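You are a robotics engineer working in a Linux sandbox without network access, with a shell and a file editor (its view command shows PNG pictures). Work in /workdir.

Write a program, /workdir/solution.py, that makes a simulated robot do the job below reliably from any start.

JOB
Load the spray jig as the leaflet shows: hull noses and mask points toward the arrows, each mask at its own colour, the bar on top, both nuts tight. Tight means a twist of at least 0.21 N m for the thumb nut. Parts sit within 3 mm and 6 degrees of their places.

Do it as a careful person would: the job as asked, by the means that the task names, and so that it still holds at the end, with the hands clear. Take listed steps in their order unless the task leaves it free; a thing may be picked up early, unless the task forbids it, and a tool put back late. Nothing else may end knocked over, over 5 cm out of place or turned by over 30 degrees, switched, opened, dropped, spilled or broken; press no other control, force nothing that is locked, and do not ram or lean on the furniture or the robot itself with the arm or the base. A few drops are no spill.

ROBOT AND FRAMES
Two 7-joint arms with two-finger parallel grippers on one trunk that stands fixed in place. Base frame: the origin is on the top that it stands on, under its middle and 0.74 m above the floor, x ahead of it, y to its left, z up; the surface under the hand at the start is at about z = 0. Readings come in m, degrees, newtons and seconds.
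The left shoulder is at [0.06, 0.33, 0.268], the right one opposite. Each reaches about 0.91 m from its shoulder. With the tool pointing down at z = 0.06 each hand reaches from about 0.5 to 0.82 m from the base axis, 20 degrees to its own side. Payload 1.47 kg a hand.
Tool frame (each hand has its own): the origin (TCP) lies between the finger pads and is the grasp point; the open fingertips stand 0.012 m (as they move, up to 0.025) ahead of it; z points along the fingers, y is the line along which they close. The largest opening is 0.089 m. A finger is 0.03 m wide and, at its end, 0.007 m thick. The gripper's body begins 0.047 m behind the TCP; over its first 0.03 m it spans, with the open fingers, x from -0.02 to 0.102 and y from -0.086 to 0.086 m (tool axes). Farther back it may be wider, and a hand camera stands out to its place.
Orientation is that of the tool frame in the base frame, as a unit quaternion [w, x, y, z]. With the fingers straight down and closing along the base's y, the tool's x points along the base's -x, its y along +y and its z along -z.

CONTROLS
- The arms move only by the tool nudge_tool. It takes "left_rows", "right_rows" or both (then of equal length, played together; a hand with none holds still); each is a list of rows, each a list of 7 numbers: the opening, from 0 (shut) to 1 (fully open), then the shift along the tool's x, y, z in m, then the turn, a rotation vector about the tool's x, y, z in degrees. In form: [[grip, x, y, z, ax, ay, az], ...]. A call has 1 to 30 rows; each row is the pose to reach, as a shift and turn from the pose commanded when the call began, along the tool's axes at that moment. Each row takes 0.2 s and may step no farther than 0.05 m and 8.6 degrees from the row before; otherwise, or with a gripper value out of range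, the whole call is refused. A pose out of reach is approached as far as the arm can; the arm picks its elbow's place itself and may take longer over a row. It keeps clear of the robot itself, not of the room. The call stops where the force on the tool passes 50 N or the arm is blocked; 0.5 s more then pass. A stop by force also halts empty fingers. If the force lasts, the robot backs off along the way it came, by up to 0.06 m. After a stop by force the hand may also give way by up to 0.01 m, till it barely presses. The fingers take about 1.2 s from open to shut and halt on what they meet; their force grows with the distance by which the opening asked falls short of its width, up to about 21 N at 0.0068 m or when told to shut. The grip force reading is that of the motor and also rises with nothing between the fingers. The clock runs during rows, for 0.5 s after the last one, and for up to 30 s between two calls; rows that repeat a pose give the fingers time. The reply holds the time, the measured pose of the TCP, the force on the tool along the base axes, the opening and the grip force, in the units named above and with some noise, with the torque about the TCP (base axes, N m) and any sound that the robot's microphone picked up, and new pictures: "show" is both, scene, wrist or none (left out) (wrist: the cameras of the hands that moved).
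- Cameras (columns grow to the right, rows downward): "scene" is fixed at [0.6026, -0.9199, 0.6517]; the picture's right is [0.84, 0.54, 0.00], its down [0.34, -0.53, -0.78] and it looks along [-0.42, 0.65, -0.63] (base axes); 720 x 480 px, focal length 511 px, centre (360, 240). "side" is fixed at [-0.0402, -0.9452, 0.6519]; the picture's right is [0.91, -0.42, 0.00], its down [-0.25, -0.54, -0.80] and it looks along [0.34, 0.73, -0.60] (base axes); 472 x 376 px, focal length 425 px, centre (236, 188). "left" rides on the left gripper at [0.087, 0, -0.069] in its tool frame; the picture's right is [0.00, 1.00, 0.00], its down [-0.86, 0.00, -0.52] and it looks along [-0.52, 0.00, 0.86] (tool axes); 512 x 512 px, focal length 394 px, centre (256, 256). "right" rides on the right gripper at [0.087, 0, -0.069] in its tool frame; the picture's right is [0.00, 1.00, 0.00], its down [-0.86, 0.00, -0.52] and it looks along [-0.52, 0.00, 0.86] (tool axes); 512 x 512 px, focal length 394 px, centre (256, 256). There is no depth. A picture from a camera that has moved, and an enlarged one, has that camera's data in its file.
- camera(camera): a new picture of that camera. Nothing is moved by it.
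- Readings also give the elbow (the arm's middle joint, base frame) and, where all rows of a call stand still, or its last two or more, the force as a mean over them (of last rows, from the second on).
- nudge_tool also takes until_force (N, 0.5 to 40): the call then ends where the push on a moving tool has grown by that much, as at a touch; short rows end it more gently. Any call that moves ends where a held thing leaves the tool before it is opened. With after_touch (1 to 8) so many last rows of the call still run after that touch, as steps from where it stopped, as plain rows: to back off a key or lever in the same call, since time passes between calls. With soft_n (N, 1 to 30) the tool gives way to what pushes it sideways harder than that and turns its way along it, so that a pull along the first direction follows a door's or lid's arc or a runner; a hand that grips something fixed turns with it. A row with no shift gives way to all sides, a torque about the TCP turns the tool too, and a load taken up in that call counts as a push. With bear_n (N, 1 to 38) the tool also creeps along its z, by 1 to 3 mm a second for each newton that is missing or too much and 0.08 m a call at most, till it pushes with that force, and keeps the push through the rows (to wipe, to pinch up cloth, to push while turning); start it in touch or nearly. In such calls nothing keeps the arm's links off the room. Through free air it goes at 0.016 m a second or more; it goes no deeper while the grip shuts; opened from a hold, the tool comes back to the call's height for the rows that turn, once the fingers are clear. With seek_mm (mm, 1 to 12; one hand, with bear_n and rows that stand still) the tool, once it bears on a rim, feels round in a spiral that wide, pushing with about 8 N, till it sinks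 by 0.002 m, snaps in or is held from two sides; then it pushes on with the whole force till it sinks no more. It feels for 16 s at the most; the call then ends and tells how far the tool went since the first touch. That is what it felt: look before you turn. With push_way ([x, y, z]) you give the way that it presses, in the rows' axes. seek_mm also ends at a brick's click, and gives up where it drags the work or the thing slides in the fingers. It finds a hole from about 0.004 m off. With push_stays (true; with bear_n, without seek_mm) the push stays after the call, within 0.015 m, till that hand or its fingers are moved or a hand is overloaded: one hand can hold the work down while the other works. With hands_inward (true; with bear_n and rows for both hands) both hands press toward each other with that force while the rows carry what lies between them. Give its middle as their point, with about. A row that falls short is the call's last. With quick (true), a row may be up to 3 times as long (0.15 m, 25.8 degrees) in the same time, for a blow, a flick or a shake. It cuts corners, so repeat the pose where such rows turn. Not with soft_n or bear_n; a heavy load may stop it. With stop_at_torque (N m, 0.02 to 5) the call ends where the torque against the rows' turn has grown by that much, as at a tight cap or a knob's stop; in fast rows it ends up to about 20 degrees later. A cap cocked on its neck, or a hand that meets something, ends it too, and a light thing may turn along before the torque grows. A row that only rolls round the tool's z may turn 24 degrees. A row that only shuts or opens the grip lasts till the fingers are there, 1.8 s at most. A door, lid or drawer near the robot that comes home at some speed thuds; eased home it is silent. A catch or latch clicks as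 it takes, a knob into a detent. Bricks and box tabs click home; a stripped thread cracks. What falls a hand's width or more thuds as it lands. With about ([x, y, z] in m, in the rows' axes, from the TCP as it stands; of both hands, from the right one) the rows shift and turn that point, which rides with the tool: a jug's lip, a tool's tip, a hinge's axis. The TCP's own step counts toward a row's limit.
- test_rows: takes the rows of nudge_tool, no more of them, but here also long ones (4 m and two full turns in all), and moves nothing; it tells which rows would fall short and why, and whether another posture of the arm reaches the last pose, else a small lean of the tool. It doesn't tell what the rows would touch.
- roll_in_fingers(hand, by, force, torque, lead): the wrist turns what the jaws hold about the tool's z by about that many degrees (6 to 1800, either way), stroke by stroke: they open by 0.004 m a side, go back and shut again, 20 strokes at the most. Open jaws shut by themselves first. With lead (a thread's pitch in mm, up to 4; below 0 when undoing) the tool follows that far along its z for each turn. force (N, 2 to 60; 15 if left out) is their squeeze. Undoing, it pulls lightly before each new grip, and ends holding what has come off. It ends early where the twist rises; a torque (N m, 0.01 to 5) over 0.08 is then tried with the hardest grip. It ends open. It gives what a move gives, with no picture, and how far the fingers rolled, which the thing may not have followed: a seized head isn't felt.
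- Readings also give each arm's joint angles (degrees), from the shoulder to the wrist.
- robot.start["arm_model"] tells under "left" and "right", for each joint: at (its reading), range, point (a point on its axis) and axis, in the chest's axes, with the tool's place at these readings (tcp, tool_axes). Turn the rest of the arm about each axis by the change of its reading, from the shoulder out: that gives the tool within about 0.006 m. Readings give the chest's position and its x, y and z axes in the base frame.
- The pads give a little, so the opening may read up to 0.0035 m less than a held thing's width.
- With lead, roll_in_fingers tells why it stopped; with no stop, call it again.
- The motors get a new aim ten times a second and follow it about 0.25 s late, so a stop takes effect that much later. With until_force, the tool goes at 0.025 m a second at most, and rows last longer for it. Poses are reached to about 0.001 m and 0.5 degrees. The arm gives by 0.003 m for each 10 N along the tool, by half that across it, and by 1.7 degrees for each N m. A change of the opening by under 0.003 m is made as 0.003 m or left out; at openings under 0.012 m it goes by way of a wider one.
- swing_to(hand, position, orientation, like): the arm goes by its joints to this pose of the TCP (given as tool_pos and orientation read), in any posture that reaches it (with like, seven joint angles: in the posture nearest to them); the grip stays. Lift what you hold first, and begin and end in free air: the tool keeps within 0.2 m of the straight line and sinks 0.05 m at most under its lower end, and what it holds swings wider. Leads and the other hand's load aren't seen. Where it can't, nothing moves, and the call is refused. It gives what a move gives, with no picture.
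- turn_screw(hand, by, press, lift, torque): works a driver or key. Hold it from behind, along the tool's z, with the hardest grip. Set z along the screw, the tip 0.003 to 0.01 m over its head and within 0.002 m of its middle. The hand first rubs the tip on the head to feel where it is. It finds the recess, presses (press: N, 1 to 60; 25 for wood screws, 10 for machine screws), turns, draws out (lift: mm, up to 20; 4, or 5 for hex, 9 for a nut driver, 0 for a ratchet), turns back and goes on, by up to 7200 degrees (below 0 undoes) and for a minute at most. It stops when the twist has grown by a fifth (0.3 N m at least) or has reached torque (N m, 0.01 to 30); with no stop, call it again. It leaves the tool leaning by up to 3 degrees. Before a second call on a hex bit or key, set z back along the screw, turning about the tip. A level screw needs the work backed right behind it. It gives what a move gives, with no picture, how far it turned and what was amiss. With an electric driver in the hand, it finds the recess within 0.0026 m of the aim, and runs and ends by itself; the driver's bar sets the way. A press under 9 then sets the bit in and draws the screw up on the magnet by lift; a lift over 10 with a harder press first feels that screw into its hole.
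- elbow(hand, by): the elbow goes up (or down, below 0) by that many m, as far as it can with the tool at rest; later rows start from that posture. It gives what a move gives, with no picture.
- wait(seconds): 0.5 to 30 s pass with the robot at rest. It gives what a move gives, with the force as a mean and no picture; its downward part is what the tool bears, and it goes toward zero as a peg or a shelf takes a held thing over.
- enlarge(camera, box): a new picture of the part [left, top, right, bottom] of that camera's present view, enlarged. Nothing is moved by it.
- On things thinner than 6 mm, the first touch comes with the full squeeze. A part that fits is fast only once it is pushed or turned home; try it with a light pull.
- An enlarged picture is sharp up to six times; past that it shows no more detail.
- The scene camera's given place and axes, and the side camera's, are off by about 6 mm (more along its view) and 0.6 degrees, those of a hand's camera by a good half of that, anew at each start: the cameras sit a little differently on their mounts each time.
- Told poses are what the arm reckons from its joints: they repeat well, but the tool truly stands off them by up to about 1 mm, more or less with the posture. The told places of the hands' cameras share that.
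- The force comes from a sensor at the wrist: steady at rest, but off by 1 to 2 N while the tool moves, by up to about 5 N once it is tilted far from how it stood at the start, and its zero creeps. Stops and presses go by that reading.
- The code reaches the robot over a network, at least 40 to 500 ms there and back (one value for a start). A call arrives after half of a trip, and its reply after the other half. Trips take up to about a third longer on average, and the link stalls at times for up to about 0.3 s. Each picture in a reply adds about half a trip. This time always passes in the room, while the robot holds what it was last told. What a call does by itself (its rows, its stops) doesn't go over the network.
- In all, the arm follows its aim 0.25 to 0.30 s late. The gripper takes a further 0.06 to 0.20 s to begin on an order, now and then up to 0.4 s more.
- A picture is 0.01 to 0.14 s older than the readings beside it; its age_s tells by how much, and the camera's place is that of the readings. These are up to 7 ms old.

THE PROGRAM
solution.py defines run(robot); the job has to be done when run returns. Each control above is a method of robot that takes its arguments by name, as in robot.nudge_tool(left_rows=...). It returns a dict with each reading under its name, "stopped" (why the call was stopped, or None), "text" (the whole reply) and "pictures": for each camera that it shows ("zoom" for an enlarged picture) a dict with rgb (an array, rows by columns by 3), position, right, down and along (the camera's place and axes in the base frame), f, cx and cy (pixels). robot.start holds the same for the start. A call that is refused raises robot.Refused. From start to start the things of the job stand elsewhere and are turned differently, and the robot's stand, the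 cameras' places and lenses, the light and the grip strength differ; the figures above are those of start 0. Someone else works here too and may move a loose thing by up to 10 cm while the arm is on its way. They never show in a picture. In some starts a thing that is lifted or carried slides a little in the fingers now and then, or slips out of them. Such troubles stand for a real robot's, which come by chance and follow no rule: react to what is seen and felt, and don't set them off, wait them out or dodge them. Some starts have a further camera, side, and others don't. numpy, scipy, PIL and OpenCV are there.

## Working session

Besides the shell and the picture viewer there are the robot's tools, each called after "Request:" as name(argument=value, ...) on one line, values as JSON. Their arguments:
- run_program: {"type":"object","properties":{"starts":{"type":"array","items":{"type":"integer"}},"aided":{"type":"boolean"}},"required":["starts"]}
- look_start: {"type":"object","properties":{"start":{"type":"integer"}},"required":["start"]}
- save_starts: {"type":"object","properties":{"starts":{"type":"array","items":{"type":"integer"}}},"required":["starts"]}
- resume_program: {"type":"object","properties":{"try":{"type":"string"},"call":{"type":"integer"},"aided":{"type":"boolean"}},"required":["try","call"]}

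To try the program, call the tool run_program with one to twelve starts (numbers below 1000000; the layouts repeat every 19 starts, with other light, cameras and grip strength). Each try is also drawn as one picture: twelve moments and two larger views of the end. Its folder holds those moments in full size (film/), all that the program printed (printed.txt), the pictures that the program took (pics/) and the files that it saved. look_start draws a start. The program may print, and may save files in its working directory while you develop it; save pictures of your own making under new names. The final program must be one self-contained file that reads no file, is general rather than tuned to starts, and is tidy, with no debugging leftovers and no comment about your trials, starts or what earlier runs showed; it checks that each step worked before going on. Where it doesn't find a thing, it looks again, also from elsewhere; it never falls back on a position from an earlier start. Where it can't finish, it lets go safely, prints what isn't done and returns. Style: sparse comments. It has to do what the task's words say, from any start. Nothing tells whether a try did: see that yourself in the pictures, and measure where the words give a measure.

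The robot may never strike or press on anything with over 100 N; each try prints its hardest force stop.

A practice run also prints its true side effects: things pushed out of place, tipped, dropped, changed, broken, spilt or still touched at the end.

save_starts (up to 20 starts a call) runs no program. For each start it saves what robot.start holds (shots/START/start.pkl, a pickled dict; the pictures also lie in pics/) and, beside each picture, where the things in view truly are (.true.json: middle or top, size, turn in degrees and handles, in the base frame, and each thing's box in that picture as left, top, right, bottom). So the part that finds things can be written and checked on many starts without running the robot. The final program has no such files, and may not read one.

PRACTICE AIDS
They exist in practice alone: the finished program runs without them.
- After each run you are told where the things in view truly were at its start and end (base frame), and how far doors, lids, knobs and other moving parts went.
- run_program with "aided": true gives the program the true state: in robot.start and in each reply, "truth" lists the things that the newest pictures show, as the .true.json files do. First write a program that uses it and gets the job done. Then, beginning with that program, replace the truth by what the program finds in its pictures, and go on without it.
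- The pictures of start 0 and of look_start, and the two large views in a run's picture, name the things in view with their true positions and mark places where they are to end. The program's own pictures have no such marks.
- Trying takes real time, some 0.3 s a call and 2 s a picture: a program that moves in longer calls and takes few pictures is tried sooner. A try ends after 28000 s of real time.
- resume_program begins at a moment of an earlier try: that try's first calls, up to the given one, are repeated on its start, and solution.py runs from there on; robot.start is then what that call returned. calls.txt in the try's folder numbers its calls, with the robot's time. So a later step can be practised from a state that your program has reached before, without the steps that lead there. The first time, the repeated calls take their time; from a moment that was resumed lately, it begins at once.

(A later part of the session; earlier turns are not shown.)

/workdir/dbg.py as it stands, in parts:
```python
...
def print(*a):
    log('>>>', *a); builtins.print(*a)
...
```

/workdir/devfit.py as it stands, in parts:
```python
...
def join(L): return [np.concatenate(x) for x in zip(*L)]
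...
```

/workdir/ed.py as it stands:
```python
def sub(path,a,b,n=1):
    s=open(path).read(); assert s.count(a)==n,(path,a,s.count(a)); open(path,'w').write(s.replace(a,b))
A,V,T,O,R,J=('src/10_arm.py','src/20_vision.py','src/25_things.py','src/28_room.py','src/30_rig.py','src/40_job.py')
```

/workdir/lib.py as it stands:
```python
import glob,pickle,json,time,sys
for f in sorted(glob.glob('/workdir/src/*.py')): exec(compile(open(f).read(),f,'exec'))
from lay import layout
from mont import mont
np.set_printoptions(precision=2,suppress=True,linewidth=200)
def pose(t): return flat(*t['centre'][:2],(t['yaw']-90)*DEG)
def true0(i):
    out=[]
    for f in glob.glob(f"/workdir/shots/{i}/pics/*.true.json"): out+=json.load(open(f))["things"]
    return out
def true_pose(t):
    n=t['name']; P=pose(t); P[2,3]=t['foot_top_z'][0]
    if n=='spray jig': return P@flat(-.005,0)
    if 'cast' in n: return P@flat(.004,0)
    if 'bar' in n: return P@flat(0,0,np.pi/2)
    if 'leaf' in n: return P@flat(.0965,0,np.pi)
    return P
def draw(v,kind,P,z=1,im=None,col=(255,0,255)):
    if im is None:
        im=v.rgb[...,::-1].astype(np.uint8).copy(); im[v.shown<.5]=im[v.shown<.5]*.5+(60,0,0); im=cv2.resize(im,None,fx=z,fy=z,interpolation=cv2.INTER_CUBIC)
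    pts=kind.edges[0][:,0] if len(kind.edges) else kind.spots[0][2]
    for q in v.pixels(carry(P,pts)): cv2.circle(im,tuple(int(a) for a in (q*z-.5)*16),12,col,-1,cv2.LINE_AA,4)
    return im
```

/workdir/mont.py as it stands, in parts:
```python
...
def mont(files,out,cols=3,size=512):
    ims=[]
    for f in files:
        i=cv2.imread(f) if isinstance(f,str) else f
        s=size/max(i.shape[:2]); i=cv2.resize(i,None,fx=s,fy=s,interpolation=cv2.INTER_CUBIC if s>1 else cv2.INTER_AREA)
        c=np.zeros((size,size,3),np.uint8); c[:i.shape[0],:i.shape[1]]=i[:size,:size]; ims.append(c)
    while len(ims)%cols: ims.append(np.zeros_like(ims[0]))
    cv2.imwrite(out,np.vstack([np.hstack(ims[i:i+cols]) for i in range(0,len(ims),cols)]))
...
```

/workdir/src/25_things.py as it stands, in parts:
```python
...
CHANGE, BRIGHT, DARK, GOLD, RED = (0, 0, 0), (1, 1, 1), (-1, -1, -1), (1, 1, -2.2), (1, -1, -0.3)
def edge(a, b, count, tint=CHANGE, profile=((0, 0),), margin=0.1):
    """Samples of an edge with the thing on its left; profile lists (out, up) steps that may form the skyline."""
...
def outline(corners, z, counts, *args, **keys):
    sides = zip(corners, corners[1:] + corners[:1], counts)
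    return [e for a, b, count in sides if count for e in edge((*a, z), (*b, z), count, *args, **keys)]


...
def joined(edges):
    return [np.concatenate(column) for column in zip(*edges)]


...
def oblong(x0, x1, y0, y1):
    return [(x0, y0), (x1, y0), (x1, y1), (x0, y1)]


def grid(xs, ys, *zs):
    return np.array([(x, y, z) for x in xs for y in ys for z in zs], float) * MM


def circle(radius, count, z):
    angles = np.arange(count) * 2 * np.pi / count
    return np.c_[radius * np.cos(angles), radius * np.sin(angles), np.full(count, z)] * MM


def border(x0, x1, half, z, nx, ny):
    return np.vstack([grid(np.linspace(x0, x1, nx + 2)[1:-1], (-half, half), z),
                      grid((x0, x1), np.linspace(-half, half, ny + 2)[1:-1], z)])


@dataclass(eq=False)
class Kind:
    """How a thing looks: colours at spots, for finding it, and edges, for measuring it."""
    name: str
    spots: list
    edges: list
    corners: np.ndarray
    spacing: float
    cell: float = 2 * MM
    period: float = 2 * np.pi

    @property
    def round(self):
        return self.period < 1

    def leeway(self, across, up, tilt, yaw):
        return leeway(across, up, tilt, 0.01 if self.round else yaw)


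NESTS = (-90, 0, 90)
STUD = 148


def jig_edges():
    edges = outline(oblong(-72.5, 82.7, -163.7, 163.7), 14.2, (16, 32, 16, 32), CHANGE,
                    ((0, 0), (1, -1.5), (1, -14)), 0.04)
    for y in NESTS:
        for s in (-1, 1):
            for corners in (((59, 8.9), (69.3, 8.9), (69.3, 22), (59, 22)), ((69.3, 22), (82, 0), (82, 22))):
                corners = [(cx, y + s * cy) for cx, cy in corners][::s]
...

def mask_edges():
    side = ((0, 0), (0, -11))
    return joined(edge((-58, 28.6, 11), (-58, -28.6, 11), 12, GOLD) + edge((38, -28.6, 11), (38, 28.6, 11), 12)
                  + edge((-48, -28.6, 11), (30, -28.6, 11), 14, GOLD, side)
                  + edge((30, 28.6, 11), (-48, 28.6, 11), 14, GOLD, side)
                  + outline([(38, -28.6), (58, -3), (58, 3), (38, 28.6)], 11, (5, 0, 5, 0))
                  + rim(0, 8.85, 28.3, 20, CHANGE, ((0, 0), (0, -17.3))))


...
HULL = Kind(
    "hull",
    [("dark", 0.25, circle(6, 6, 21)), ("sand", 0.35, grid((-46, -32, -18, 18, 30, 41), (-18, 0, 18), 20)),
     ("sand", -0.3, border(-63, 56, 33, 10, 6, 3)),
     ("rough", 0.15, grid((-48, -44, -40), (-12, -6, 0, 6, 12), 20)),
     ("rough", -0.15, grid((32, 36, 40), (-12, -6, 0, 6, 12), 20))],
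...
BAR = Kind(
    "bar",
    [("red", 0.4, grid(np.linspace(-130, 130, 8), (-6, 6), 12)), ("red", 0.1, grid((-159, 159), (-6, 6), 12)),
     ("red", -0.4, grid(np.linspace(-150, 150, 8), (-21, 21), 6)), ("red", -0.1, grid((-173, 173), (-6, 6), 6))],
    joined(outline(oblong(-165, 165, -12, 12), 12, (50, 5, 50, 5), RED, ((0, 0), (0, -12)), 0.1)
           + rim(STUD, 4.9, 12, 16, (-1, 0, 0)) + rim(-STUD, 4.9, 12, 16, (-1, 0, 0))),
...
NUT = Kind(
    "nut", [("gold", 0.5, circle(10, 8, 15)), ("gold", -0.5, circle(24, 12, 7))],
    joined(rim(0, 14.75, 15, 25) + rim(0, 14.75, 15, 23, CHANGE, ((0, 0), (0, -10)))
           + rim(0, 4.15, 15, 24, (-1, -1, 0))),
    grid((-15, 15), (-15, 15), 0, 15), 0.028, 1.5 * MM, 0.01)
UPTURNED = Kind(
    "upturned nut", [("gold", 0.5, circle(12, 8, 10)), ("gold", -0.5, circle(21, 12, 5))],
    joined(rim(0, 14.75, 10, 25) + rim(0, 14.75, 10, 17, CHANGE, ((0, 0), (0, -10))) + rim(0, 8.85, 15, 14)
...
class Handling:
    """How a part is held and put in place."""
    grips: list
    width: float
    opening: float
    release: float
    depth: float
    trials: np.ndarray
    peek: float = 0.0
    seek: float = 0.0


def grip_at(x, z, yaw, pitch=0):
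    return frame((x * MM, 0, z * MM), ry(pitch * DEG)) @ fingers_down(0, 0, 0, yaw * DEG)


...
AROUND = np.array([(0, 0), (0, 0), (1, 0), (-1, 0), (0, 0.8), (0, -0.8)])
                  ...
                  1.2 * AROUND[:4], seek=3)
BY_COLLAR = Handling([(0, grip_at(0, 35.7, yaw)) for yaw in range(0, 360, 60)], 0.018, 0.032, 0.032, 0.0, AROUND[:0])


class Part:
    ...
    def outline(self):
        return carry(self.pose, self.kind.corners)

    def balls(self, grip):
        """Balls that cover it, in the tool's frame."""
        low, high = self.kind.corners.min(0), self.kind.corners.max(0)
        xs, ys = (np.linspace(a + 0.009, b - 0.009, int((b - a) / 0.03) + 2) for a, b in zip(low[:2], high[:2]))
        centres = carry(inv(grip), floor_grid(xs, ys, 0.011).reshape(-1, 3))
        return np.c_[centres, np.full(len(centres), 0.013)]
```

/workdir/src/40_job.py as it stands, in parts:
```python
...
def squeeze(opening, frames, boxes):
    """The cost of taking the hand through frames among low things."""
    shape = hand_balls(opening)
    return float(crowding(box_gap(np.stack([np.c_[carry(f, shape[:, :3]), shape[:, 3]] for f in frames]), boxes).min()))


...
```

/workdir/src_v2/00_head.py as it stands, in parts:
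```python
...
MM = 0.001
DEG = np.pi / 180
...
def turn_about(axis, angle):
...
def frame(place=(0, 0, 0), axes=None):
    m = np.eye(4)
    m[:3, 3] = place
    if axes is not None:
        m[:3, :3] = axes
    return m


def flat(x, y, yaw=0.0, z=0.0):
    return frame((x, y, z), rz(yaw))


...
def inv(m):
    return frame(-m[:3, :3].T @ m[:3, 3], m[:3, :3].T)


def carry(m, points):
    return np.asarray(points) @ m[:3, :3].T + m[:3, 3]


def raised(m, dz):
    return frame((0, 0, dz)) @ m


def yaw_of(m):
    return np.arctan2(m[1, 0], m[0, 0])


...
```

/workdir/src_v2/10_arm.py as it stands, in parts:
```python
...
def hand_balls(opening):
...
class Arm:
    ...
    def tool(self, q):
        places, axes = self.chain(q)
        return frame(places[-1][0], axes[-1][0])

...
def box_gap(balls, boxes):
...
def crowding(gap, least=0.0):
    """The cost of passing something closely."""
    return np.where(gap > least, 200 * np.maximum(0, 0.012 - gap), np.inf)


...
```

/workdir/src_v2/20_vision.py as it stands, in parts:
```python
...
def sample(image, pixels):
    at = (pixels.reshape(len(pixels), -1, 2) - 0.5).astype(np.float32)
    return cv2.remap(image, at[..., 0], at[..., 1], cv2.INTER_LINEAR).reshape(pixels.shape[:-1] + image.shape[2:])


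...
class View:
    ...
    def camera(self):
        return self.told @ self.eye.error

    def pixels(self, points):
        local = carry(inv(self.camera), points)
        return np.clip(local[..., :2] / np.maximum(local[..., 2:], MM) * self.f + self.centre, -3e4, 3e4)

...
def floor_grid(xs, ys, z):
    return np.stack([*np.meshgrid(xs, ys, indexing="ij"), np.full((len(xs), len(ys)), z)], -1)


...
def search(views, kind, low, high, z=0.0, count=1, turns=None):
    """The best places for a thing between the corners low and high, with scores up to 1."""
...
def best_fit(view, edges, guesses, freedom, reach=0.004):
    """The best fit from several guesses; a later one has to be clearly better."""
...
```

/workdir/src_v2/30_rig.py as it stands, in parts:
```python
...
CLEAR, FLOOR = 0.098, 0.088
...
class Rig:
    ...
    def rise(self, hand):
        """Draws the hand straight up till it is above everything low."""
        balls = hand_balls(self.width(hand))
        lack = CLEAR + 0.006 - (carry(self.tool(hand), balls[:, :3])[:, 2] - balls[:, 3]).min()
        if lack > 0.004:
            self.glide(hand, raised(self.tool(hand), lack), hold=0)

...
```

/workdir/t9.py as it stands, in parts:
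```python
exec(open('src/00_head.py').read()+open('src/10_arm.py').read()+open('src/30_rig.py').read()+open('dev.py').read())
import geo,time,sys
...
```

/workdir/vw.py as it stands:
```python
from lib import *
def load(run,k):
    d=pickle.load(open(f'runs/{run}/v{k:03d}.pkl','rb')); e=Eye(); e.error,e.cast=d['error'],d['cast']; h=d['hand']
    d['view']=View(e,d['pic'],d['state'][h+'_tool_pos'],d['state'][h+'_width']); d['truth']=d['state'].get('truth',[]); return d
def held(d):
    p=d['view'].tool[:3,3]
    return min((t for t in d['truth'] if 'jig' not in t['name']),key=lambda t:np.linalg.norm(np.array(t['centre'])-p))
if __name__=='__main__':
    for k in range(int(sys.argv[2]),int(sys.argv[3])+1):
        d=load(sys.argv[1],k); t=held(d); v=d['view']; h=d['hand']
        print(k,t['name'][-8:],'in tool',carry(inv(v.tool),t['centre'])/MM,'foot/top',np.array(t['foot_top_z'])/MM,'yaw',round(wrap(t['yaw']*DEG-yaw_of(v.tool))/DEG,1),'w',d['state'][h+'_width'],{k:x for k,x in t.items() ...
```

```bash
cd /workdir && export OMP_NUM_THREADS=1 OPENBLAS_NUM_THREADS=1; ls -d runs/043*; cat runs/043*/log.txt | cut -c1-250 | head -40; cat mont.py; cat > t47.py <<'E'
from vw import *
run=glob.glob('runs/043*')[0][5:]
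ims=[load(run,k)['view'].rgb[...,::-1].astype(np.uint8) for k in range(1,7)]
cv2.imwrite('v/a.png',np.vstack([np.hstack(ims[:3]),np.hstack(ims[3:])]))
E
python3 t47.py
```

```text
runs/043_start99
side 1 [('asting', [0.311, 0.426, 0.025], 161.0, 90, [0.0, 0.05])]
side 2 [('asting', [0.311, 0.426, 0.025], 161.0, 90, [0.0, 0.05])]
side 3 [('asting', [0.311, 0.426, 0.025], 161.0, 90, [0.0, 0.05])]
None
back 4 [('asting', [0.272, 0.441, 0.011], 156.0, 180, [0.0, 0.023])]
back 5 [('asting', [0.272, 0.441, 0.011], 156.0, 180, [0.0, 0.023])]
back 6 [('asting', [0.272, 0.441, 0.011], 156.0, 180, [0.0, 0.023])]
#22 t=192 plan white mask 
   #22 plan -> left 1.1 grip [ 0.   0.  39.3] yaw 0 goal 0 (0.2s)
#22 t=192 take white mask 
      v007 see_loose white mask 0.98/1 moved [ 0.4 -3.3  0.1] [ 0.  -0.1  6.6] err [ 1.1 -1.4  0.1] [ 0.  -0.1  0. ]
   #32 feel -> 0.6 mm (0.0s)
      v009 see_held white mask 0.98/2 moved [-1.1 -0.2 -1.2] [ 0.   0.2 -0.3] err [-0.3 -0.5 -0.8] [ 0.   0.  -0.2]
import cv2,numpy as np,sys
def mont(files,out,cols=3,size=512):
    ims=[]
    for f in files:
        i=cv2.imread(f) if isinstance(f,str) else f
        s=size/max(i.shape[:2]); i=cv2.resize(i,None,fx=s,fy=s,interpolation=cv2.INTER_CUBIC if s>1 else cv2.INTER_AREA)
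        c=np.zeros((size,size,3),np.uint8); c[:i.shape[0],:i.shape[1]]=i[:size,:size]; ims.append(c)
    while len(ims)%cols: ims.append(np.zeros_like(ims[0]))
    cv2.imwrite(out,np.vstack([np.hstack(ims[i:i+cols]) for i in range(0,len(ims),cols)]))
if __name__=='__main__':
    mont(sys.argv[4:],sys.argv[1],int(sys.argv[2]),int(sys.argv[3]))
```

View /workdir/v/a.png

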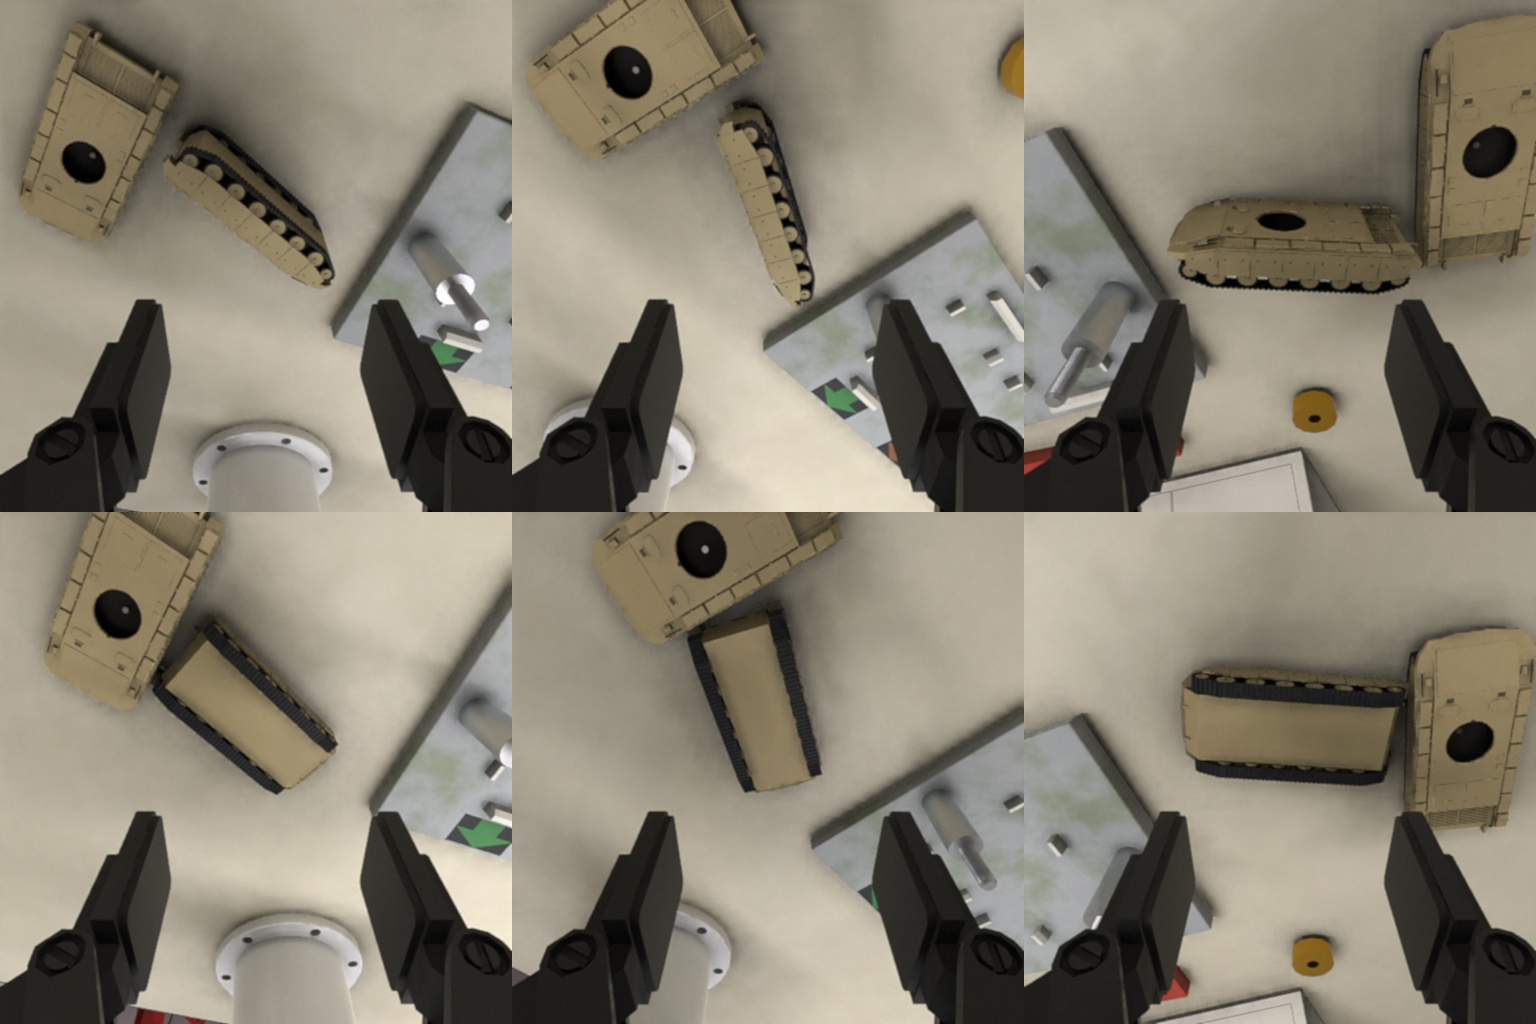

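```bash
cd /workdir && export OMP_NUM_THREADS=1 OPENBLAS_NUM_THREADS=1; cat t46.py; cat > t48.py <<'E'
import pickle,glob,numpy as np
for d in sorted(glob.glob('runs/0*_start*')):
    seen={}
    for f in sorted(glob.glob(d+'/v*.pkl')):
        try: x=pickle.load(open(f,'rb'))
        except Exception: continue
        if not isinstance(x,dict) or 'state' not in x: continue
        for t in x['state'].get('truth') or []:
            if t.get('tilt',0)>8 and 'leaf' not in t['name'] and t['foot_top_z'][0]<.075:
                seen.setdefault((t['name'],round(t['tilt']/5)*5,round(t['foot_top_z'][0],2)),[]).append(f[-7:-4])
    if seen: print(d,{k:(v[0],len(v)) for k,v in seen.items()})
E
timeout 560 python3 t48.py
```

```text
import glob,re,collections,numpy as np
D=collections.defaultdict(list); S=[]
for f in sorted(sum((glob.glob(f'runs/{a}_*/log.txt') for a in ('022','024','028','040','042')),[])):
    g=None; what=None
    for l in open(f):
        m=re.search(r'plan -> \w+ [\d.]+ grip \[(.*?)\] yaw (-?\d+)',l)
        if m: g=tuple(map(float,m[1].split()))+(abs(int(m[2])),)
        m=re.search(r't=\d+ take (.*?) $',l)
        if m: what=m[1].split()[-1]; first=True
        m=re.search(r'see_held (.*?) \d\.\d\d/\d+ moved \[(.*?)\] \[(.*?)\]',l)
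        if m and first and what in('hull','mask'):
            first=False; D[what,g[0] if what=='hull' else 0,g[3]].append(float(m[3].split()[1]))
        if 'left the tool' in l and not l.startswith('>>>'): S.append((f.split('/')[1],what,g,l.split(': ',1)[1][:32], l.split()[2]))
for k,v in sorted(D.items()): print(k,len(v),np.percentile(v,(0,10,50,90,100)).round(1))
for s in S: print(s)
print(collections.Counter(s[1] for s in S))
runs/028_start85 {('thumb nut', 180, 0.0): ('075', 7)}
runs/040_start84 {('thumb nut', 180, 0.01): ('083', 10)}
runs/041_start77 {('clamp bar', 180, 0.06): ('012', 1)}
runs/042_start107 {('thumb nut', 180, 0.0): ('071', 7)}
runs/042_start99 {('plain sand casting', 90, 0.0): ('017', 288)}
runs/043_start99 {('plain sand casting', 90, 0.0): ('001', 3), ('plain sand casting', 180, 0.0): ('004', 6)}
```

```bash
cd /workdir && export OMP_NUM_THREADS=1 OPENBLAS_NUM_THREADS=1; cat > t49.py <<'E'
from vw import *
ims=[]
for k,P,z in [(k,flat(.311,.426,71*DEG),.0497) for k in (1,2,3)]+[(k,flat(.272,.441,66*DEG),.0225) for k in (4,5,6)]:
    v=load('043_start99',k)['view']
    g=floor_grid(np.arange(-70,70,.2)*MM,np.arange(40,-40,-.2)*MM,z).swapaxes(0,1)
    im=sample(v.rgb,v.pixels(carry(P,g)))[...,::-1].astype(np.uint8).copy()
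    im=np.clip(im*1.4,0,255).astype(np.uint8)
    for a in range(0,700,50): cv2.line(im,(a,0),(a,399),(255,0,255) if a==350 else (255,200,0),1)
    for a in range(0,400,50): cv2.line(im,(0,a),(699,a),(255,0,255) if a==200 else (255,200,0),1)
    print(k,carry(inv(P),v.camera[:3,3])/MM)
    ims.append(im)
cv2.imwrite('v/a.png',np.hstack([np.vstack(ims[:3]),np.vstack(ims[3:])]))
E
python3 t49.py
```

```text
1 [ 56.65 -64.19 212.36]
2 [ 80.86 -27.63 212.24]
3 [ -1.47  85.15 182.62]
4 [ 60.49 -64.21 212.97]
5 [ 81.71 -25.59 212.88]
6 [ -9.88  78.58 182.69]
```

View /workdir/v/a.png

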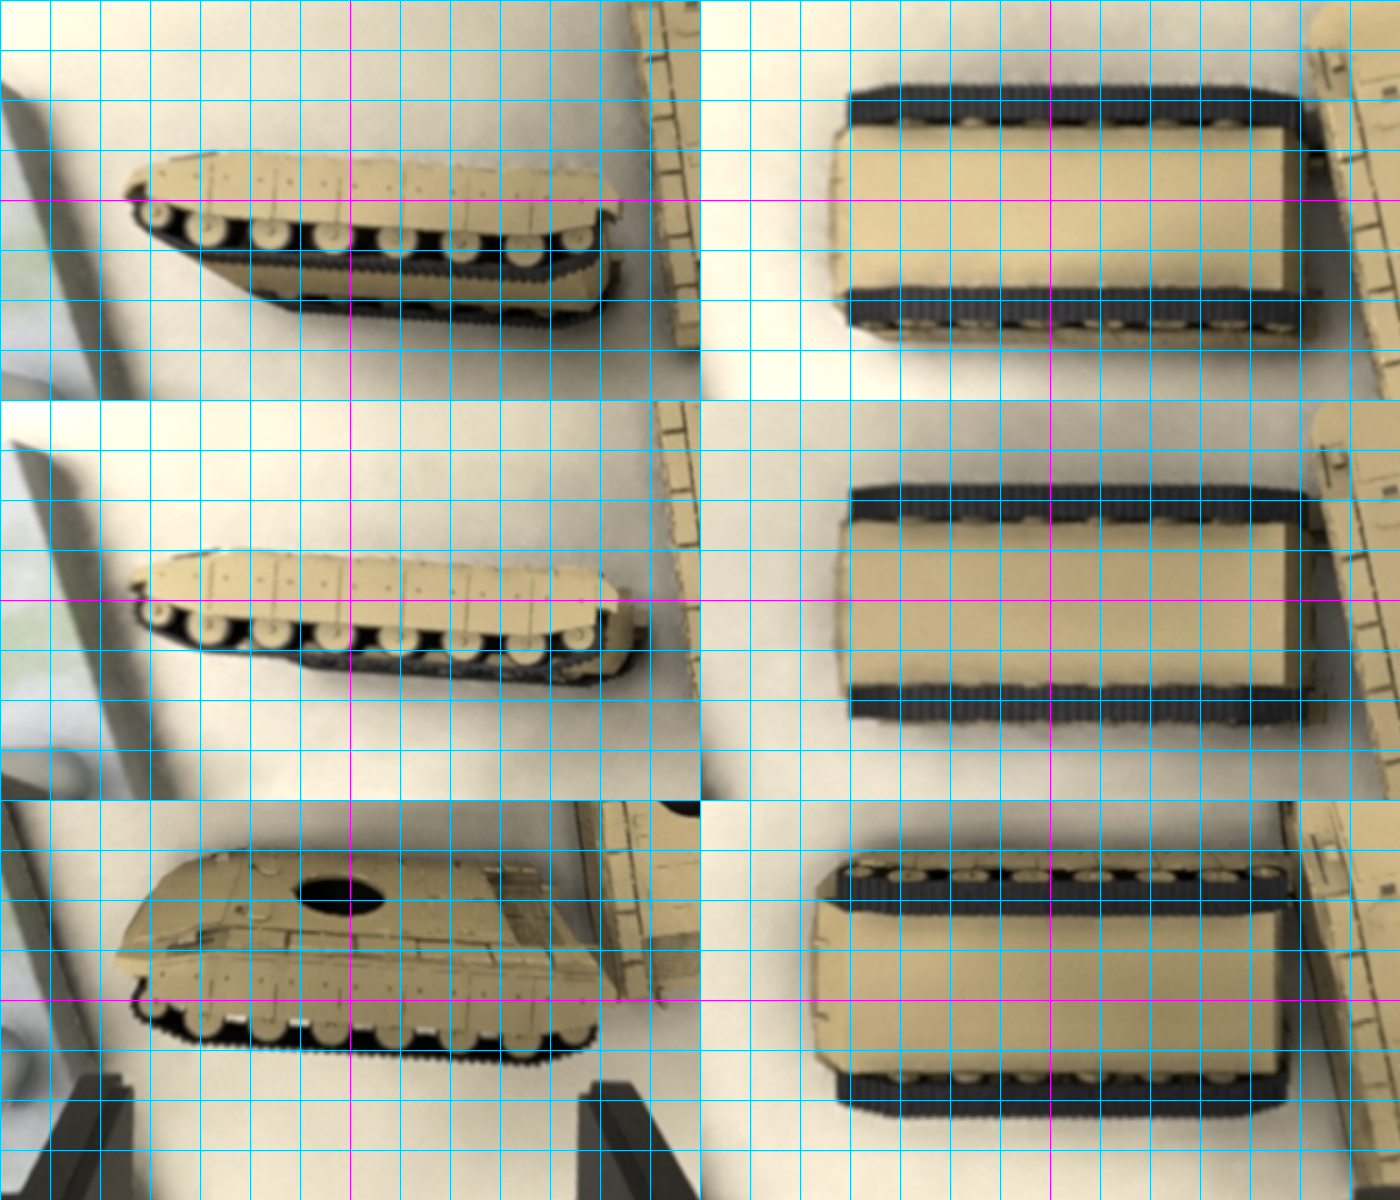

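```bash
cd /workdir && rm -rf src_v3 && cp -r src src_v3 && cat > e1.py <<'E'
from ed import *
H='src/00_head.py'
sub(H,'''def raised(m, dz):''','''def carry_balls(m, balls):
    return np.c_[carry(m, balls[:, :3]), balls[:, 3]]


def raised(m, dz):''')
sub(J,'''    shape = hand_balls(opening)
    return float(crowding(box_gap(np.stack([np.c_[carry(f, shape[:, :3]), shape[:, 3]] for f in frames]), boxes).min()))
''','''    shape = hand_balls(opening)
    return float(crowding(box_gap(np.stack([carry_balls(f, shape) for f in frames]), boxes).min()))
''')
sub(R,'''        balls = hand_balls(self.width(hand))
        lack = CLEAR + 0.006 - (carry(self.tool(hand), balls[:, :3])[:, 2] - balls[:, 3]).min()
''','''        balls = carry_balls(self.tool(hand), hand_balls(self.width(hand)))
        lack = CLEAR + 0.006 - (balls[:, 2] - balls[:, 3]).min()
''')
sub(T,'''    @property
    def round(self):''','''    @property
    def colour(self):
        return self.spots[0][0]

    @property
    def round(self):''')
sub(T,'''    [("dark", 0.25, circle(6, 6, 21)), ("sand", 0.35, grid((-46, -32, -18, 18, 30, 41), (-18, 0, 18), 20)),
''','''    [("sand", 0.35, grid((-46, -32, -18, 18, 30, 41), (-18, 0, 18), 20)), ("dark", 0.25, circle(6, 6, 21)),
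''')
sub(T,'''def mask_edges():''','''def flank_edges():
    edges = (edge((-33, -11, 48.2), (33, -11, 48.2), 18, DARK, ((0, 0), (0, -46.7)))
             + edge((28, 9, 49.7), (-28, 9, 49.7), 16, CHANGE, ((0, 0), (2, -6), (1, -49))))
    for x in np.linspace(-32, 32, 6):
        edges += outline([(x - 4.9, -4.5), (x - 2.8, -8.9), (x + 2.8, -8.9), (x + 4.9, -4.5)], 48, (2, 0, 2, 0), BRIGHT,
                         margin=0.35)
    return joined(edges)


def belly_edges():
    edges = []
    for s in (-1, 1):
        edges += outline(oblong(-36, 36, s * 16.6, s * 23.3)[::s], 22.5, (12, 0, 12, 0), DARK)
        edges += outline(oblong(-45, 45, s * 16.6, s * 23.3)[::s], 16, (0, 3, 0, 3), DARK, margin=0.25)
    return joined(edges)


def mask_edges():''')
sub(T,'''UPTURNED = Kind(
    "upturned nut",''','''HULL_ON_SIDE = Kind(
    "hull on its side",
    [("sand", 0.45, grid(np.linspace(-36, 36, 7), (0, 5), 50)), ("dark", 0.3, grid(np.arange(-2, 3) * 12.8, (-8.5,), 48)),
     ("sand", -0.25, border(-66, 66, 40, 25, 4, 3))],
    flank_edges(), grid((-53, 53), (-11, 11), 0, 50), 0.045)
HULL_ON_BACK = Kind(
    "upturned hull",
    [("sand", 0.35, grid(np.linspace(-36, 36, 5), (-10, 0, 10), 20)),
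     ("dark", 0.4, grid(np.linspace(-38, 38, 7), (-20, 20), 22)), ("dark", -0.25, border(-58, 58, 33, 10, 5, 3))],
    belly_edges(), grid((-53, 53), (-25, 25), 0, 22), 0.045, period=np.pi)
BAR_ON_EDGE = Kind(
    "bar on its edge",
    [("red", 0.5, grid(np.linspace(-158, 158, 10), (-2, 2), 24)), ("red", -0.4, grid(np.linspace(-150, 150, 8), (-21, 21), 12)),
     ("red", -0.1, grid((-178, 178), (-2, 2), 12))],
    joined(outline(oblong(-165, 165, -6, 6), 24, (50, 4, 50, 4), RED, ((0, 0), (0, -24)), 0.1)),
    grid((-165, 165), (-6, 6), 0, 24), 0.1, 3 * MM, np.pi)
NUT_ON_HEAD = Kind(
    "upturned nut",''')
sub(T,'''    release: float
    depth: float
    trials: np.ndarray
''','''    release: float
    depth: float = 0.0
    trials: np.ndarray = None
''')
sub(T,'''BY_COLLAR = Handling([(0, grip_at(0, 35.7, yaw)) for yaw in range(0, 360, 60)], 0.018, 0.032, 0.032, 0.0, AROUND[:0])
''','''

@dataclass(eq=False)
class Fall:
    """A wrong way for a part to lie, the part's own frame in it, and grips for the hand that takes it over."""
    kind: Kind
    handling: Handling
    upright: np.ndarray
    catches: list


def by_ends(x, z):
    return [grip_at(x, z, 0), grip_at(-x, z, 180)]


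def fall(kind, grips, width, origin, roll, catches):
    width = width * MM
    return Fall(kind, Handling([(0, grip) for grip in grips], width, width + 0.014, width + 0.014),
                frame(np.multiply(origin, MM), turn_about(0, roll * DEG)), catches)


FALLS = {
    HULL: [fall(HULL_ON_SIDE, by_ends(20, 53), 21.5, (0, -11, 24.85), -90, by_ends(20, 33)),
           fall(HULL_ON_BACK, by_ends(20, 30), 49.7, (0, 0, 22.5), 180, by_ends(20, 33))],
    BAR: [fall(BAR_ON_EDGE, by_ends(22, 33), 12, (0, -6, 12), -90, by_ends(22, 26.5))],
    NUT: [fall(NUT_ON_HEAD, [grip_at(0, 35.7, yaw) for yaw in range(0, 360, 60)], 18, (0, 0, 15), 180,
               [grip_at(0, 31.5, yaw) for yaw in range(0, 360, 30)])],
}
''')
E
python3 e1.py && cat > t50.py <<'E'
from vw import *
def sf(views,kind,low,high,z=0): return search(views,kind,np.array(low),np.array(high),z,2)
ims=[]
for k,c in [(k,(.311,.426)) for k in (1,2,3)]+[(k,(.272,.441)) for k in (4,5,6)]:
    v=load('043_start99',k)['view']; c=np.array(c); out=[]
    for kind in (HULL,HULL_ON_SIDE,HULL_ON_BACK):
        for s,P in sf([v],kind,c-.13,c+.13):
            f=best_fit(v,kind.edges,[P@flat(0,0,y*DEG) for y in (0,-4,4)],kind.leeway(3,.5,.3,4))
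            out.append('%s %.2f/%.2f (%.0f %.0f %.0f)'%(kind.name[-4:],s,f.support,*f.pose[:2,3]/MM,yaw_of(f.pose)/DEG))
            if kind is (HULL_ON_SIDE if k<4 else HULL_ON_BACK) and len(ims)<k: 
                im=draw(v,kind,f.pose,3); p=(v.pixels(f.pose[:3,3])*3).astype(int); im=cv2.getRectSubPix(im,(720,720),tuple(map(float,p))); ims.append(im)
    print(k,' | '.join(out))
mont(ims,'v/a.png',3,512)
for ks in ([16,17,18,19],[20],[21],[22],[31],[32],[48]):
    vs=[load('042_start99',k)['view'] for k in ks]
    print(ks,[(kind.name[-4:],round(s,2),(P[:2,3]/MM).round().tolist(),round(yaw_of(P)/DEG)) for kind in (HULL,HULL_ON_SIDE,HULL_ON_BACK) for s,P in sf(vs,kind,(0,-.6),(.6,.55))])
E
export OMP_NUM_THREADS=1 OPENBLAS_NUM_THREADS=1; python3 t50.py
```

```text
1 hull 0.98/0.73 (304 517 172) | hull 0.58/0.24 (327 469 73) | side 0.92/0.97 (313 428 67) | side 0.78/0.47 (330 471 71) | hull 0.42/0.27 (308 434 64) | hull 0.42/0.27 (333 490 68)
2 hull 0.85/0.85 (304 517 171) | hull 0.57/0.28 (330 472 81) | side 0.93/1.00 (313 428 67) | side 0.63/0.40 (332 476 71) | hull 0.36/0.31 (322 521 126) | hull 0.35/0.28 (307 443 67)
3 hull 0.79/0.85 (303 517 170) | hull 0.54/0.30 (325 473 80) | side 0.93/0.84 (313 428 67) | side 0.77/0.17 (293 489 -10) | hull 0.82/0.52 (323 437 68) | hull 0.46/0.39 (331 489 99)
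4 hull 0.88/0.82 (303 518 167) | hull 0.49/0.39 (302 454 -2) | side 0.93/0.52 (293 444 65) | side 0.78/0.28 (300 492 94) | hull 1.00/0.72 (275 446 66) | hull 0.56/0.28 (303 493 50)
5 hull 0.74/0.84 (303 518 168) | hull 0.42/0.34 (306 470 -146) | side 0.95/0.45 (290 449 65) | side 0.74/0.28 (308 499 -24) | hull 1.00/0.53 (276 449 67) | hull 0.54/0.18 (289 498 85)
6 hull 0.92/0.81 (303 518 167) | hull 0.59/0.24 (269 488 86) | side 0.93/0.50 (257 457 -113) | side 0.70/0.22 (285 496 -5) | hull 1.00/0.67 (275 450 66) | hull 0.51/0.18 (285 499 94)
[16, 17, 18, 19] [('hull', 0.98, [306.0, 518.0], 174), ('hull', 0.55, [76.0, -570.0], -91), ('side', 0.75, [312.0, 416.0], 67), ('side', 0.64, [318.0, 520.0], -21), ('hull', 0.3, [310.0, 502.0], 174), ('hull', 0.21, [308.0, 436.0], 66)]
[20] [('hull', 0.54, [76.0, -556.0], 90), ('hull', 0.33, [544.0, 116.0], 111), ('side', 0.58, [546.0, 44.0], -88), ('side', 0.41, [544.0, 94.0], -86), ('hull', 0.17, [314.0, -334.0], 80), ('hull', 0.15, [22.0, -6.0], 9)]
[21] [('hull', 0.97, [302.0, 516.0], 169), ('hull', 0.63, [324.0, 472.0], 71), ('side', 0.79, [306.0, 542.0], 169), ('side', 0.7, [312.0, 428.0], 67), ('hull', 0.48, [316.0, 524.0], 168), ('hull', 0.33, [320.0, 424.0], 71)]
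[22] [('hull', 0.75, [302.0, 518.0], 166), ('hull', 0.59, [338.0, 476.0], -88), ('side', 0.65, [340.0, 528.0], -156), ('side', 0.37, [350.0, 480.0], 100), ('hull', 0.4, [324.0, 526.0], 131), ('hull', 0.24, [264.0, 526.0], 131)]
[31] [('hull', 0.96, [306.0, 518.0], 174), ('hull', 0.62, [312.0, 410.0], -112), ('side', 0.82, [318.0, 440.0], 72), ('side', 0.73, [328.0, 524.0], -16), ('hull', 0.45, [324.0, 524.0], 160), ('hull', 0.38, [306.0, 440.0], 60)]
[32] [('hull', 0.98, [306.0, 518.0], 174), ('hull', 0.48, [338.0, 474.0], 45), ('side', 0.61, [332.0, 522.0], -9), ('side', 0.61, [336.0, 476.0], 60), ('hull', 0.44, [322.0, 492.0], 88), ('hull', 0.28, [310.0, 436.0], 71)]
[48] [('hull', 0.99, [304.0, 518.0], 166), ('hull', 0.5, [304.0, 422.0], 158), ('side', 0.51, [286.0, 500.0], 117), ('side', 0.52, [300.0, 446.0], -66), ('hull', 0.4, [318.0, 440.0], 117), ('hull', 0.34, [322.0, 494.0], 77)]
```

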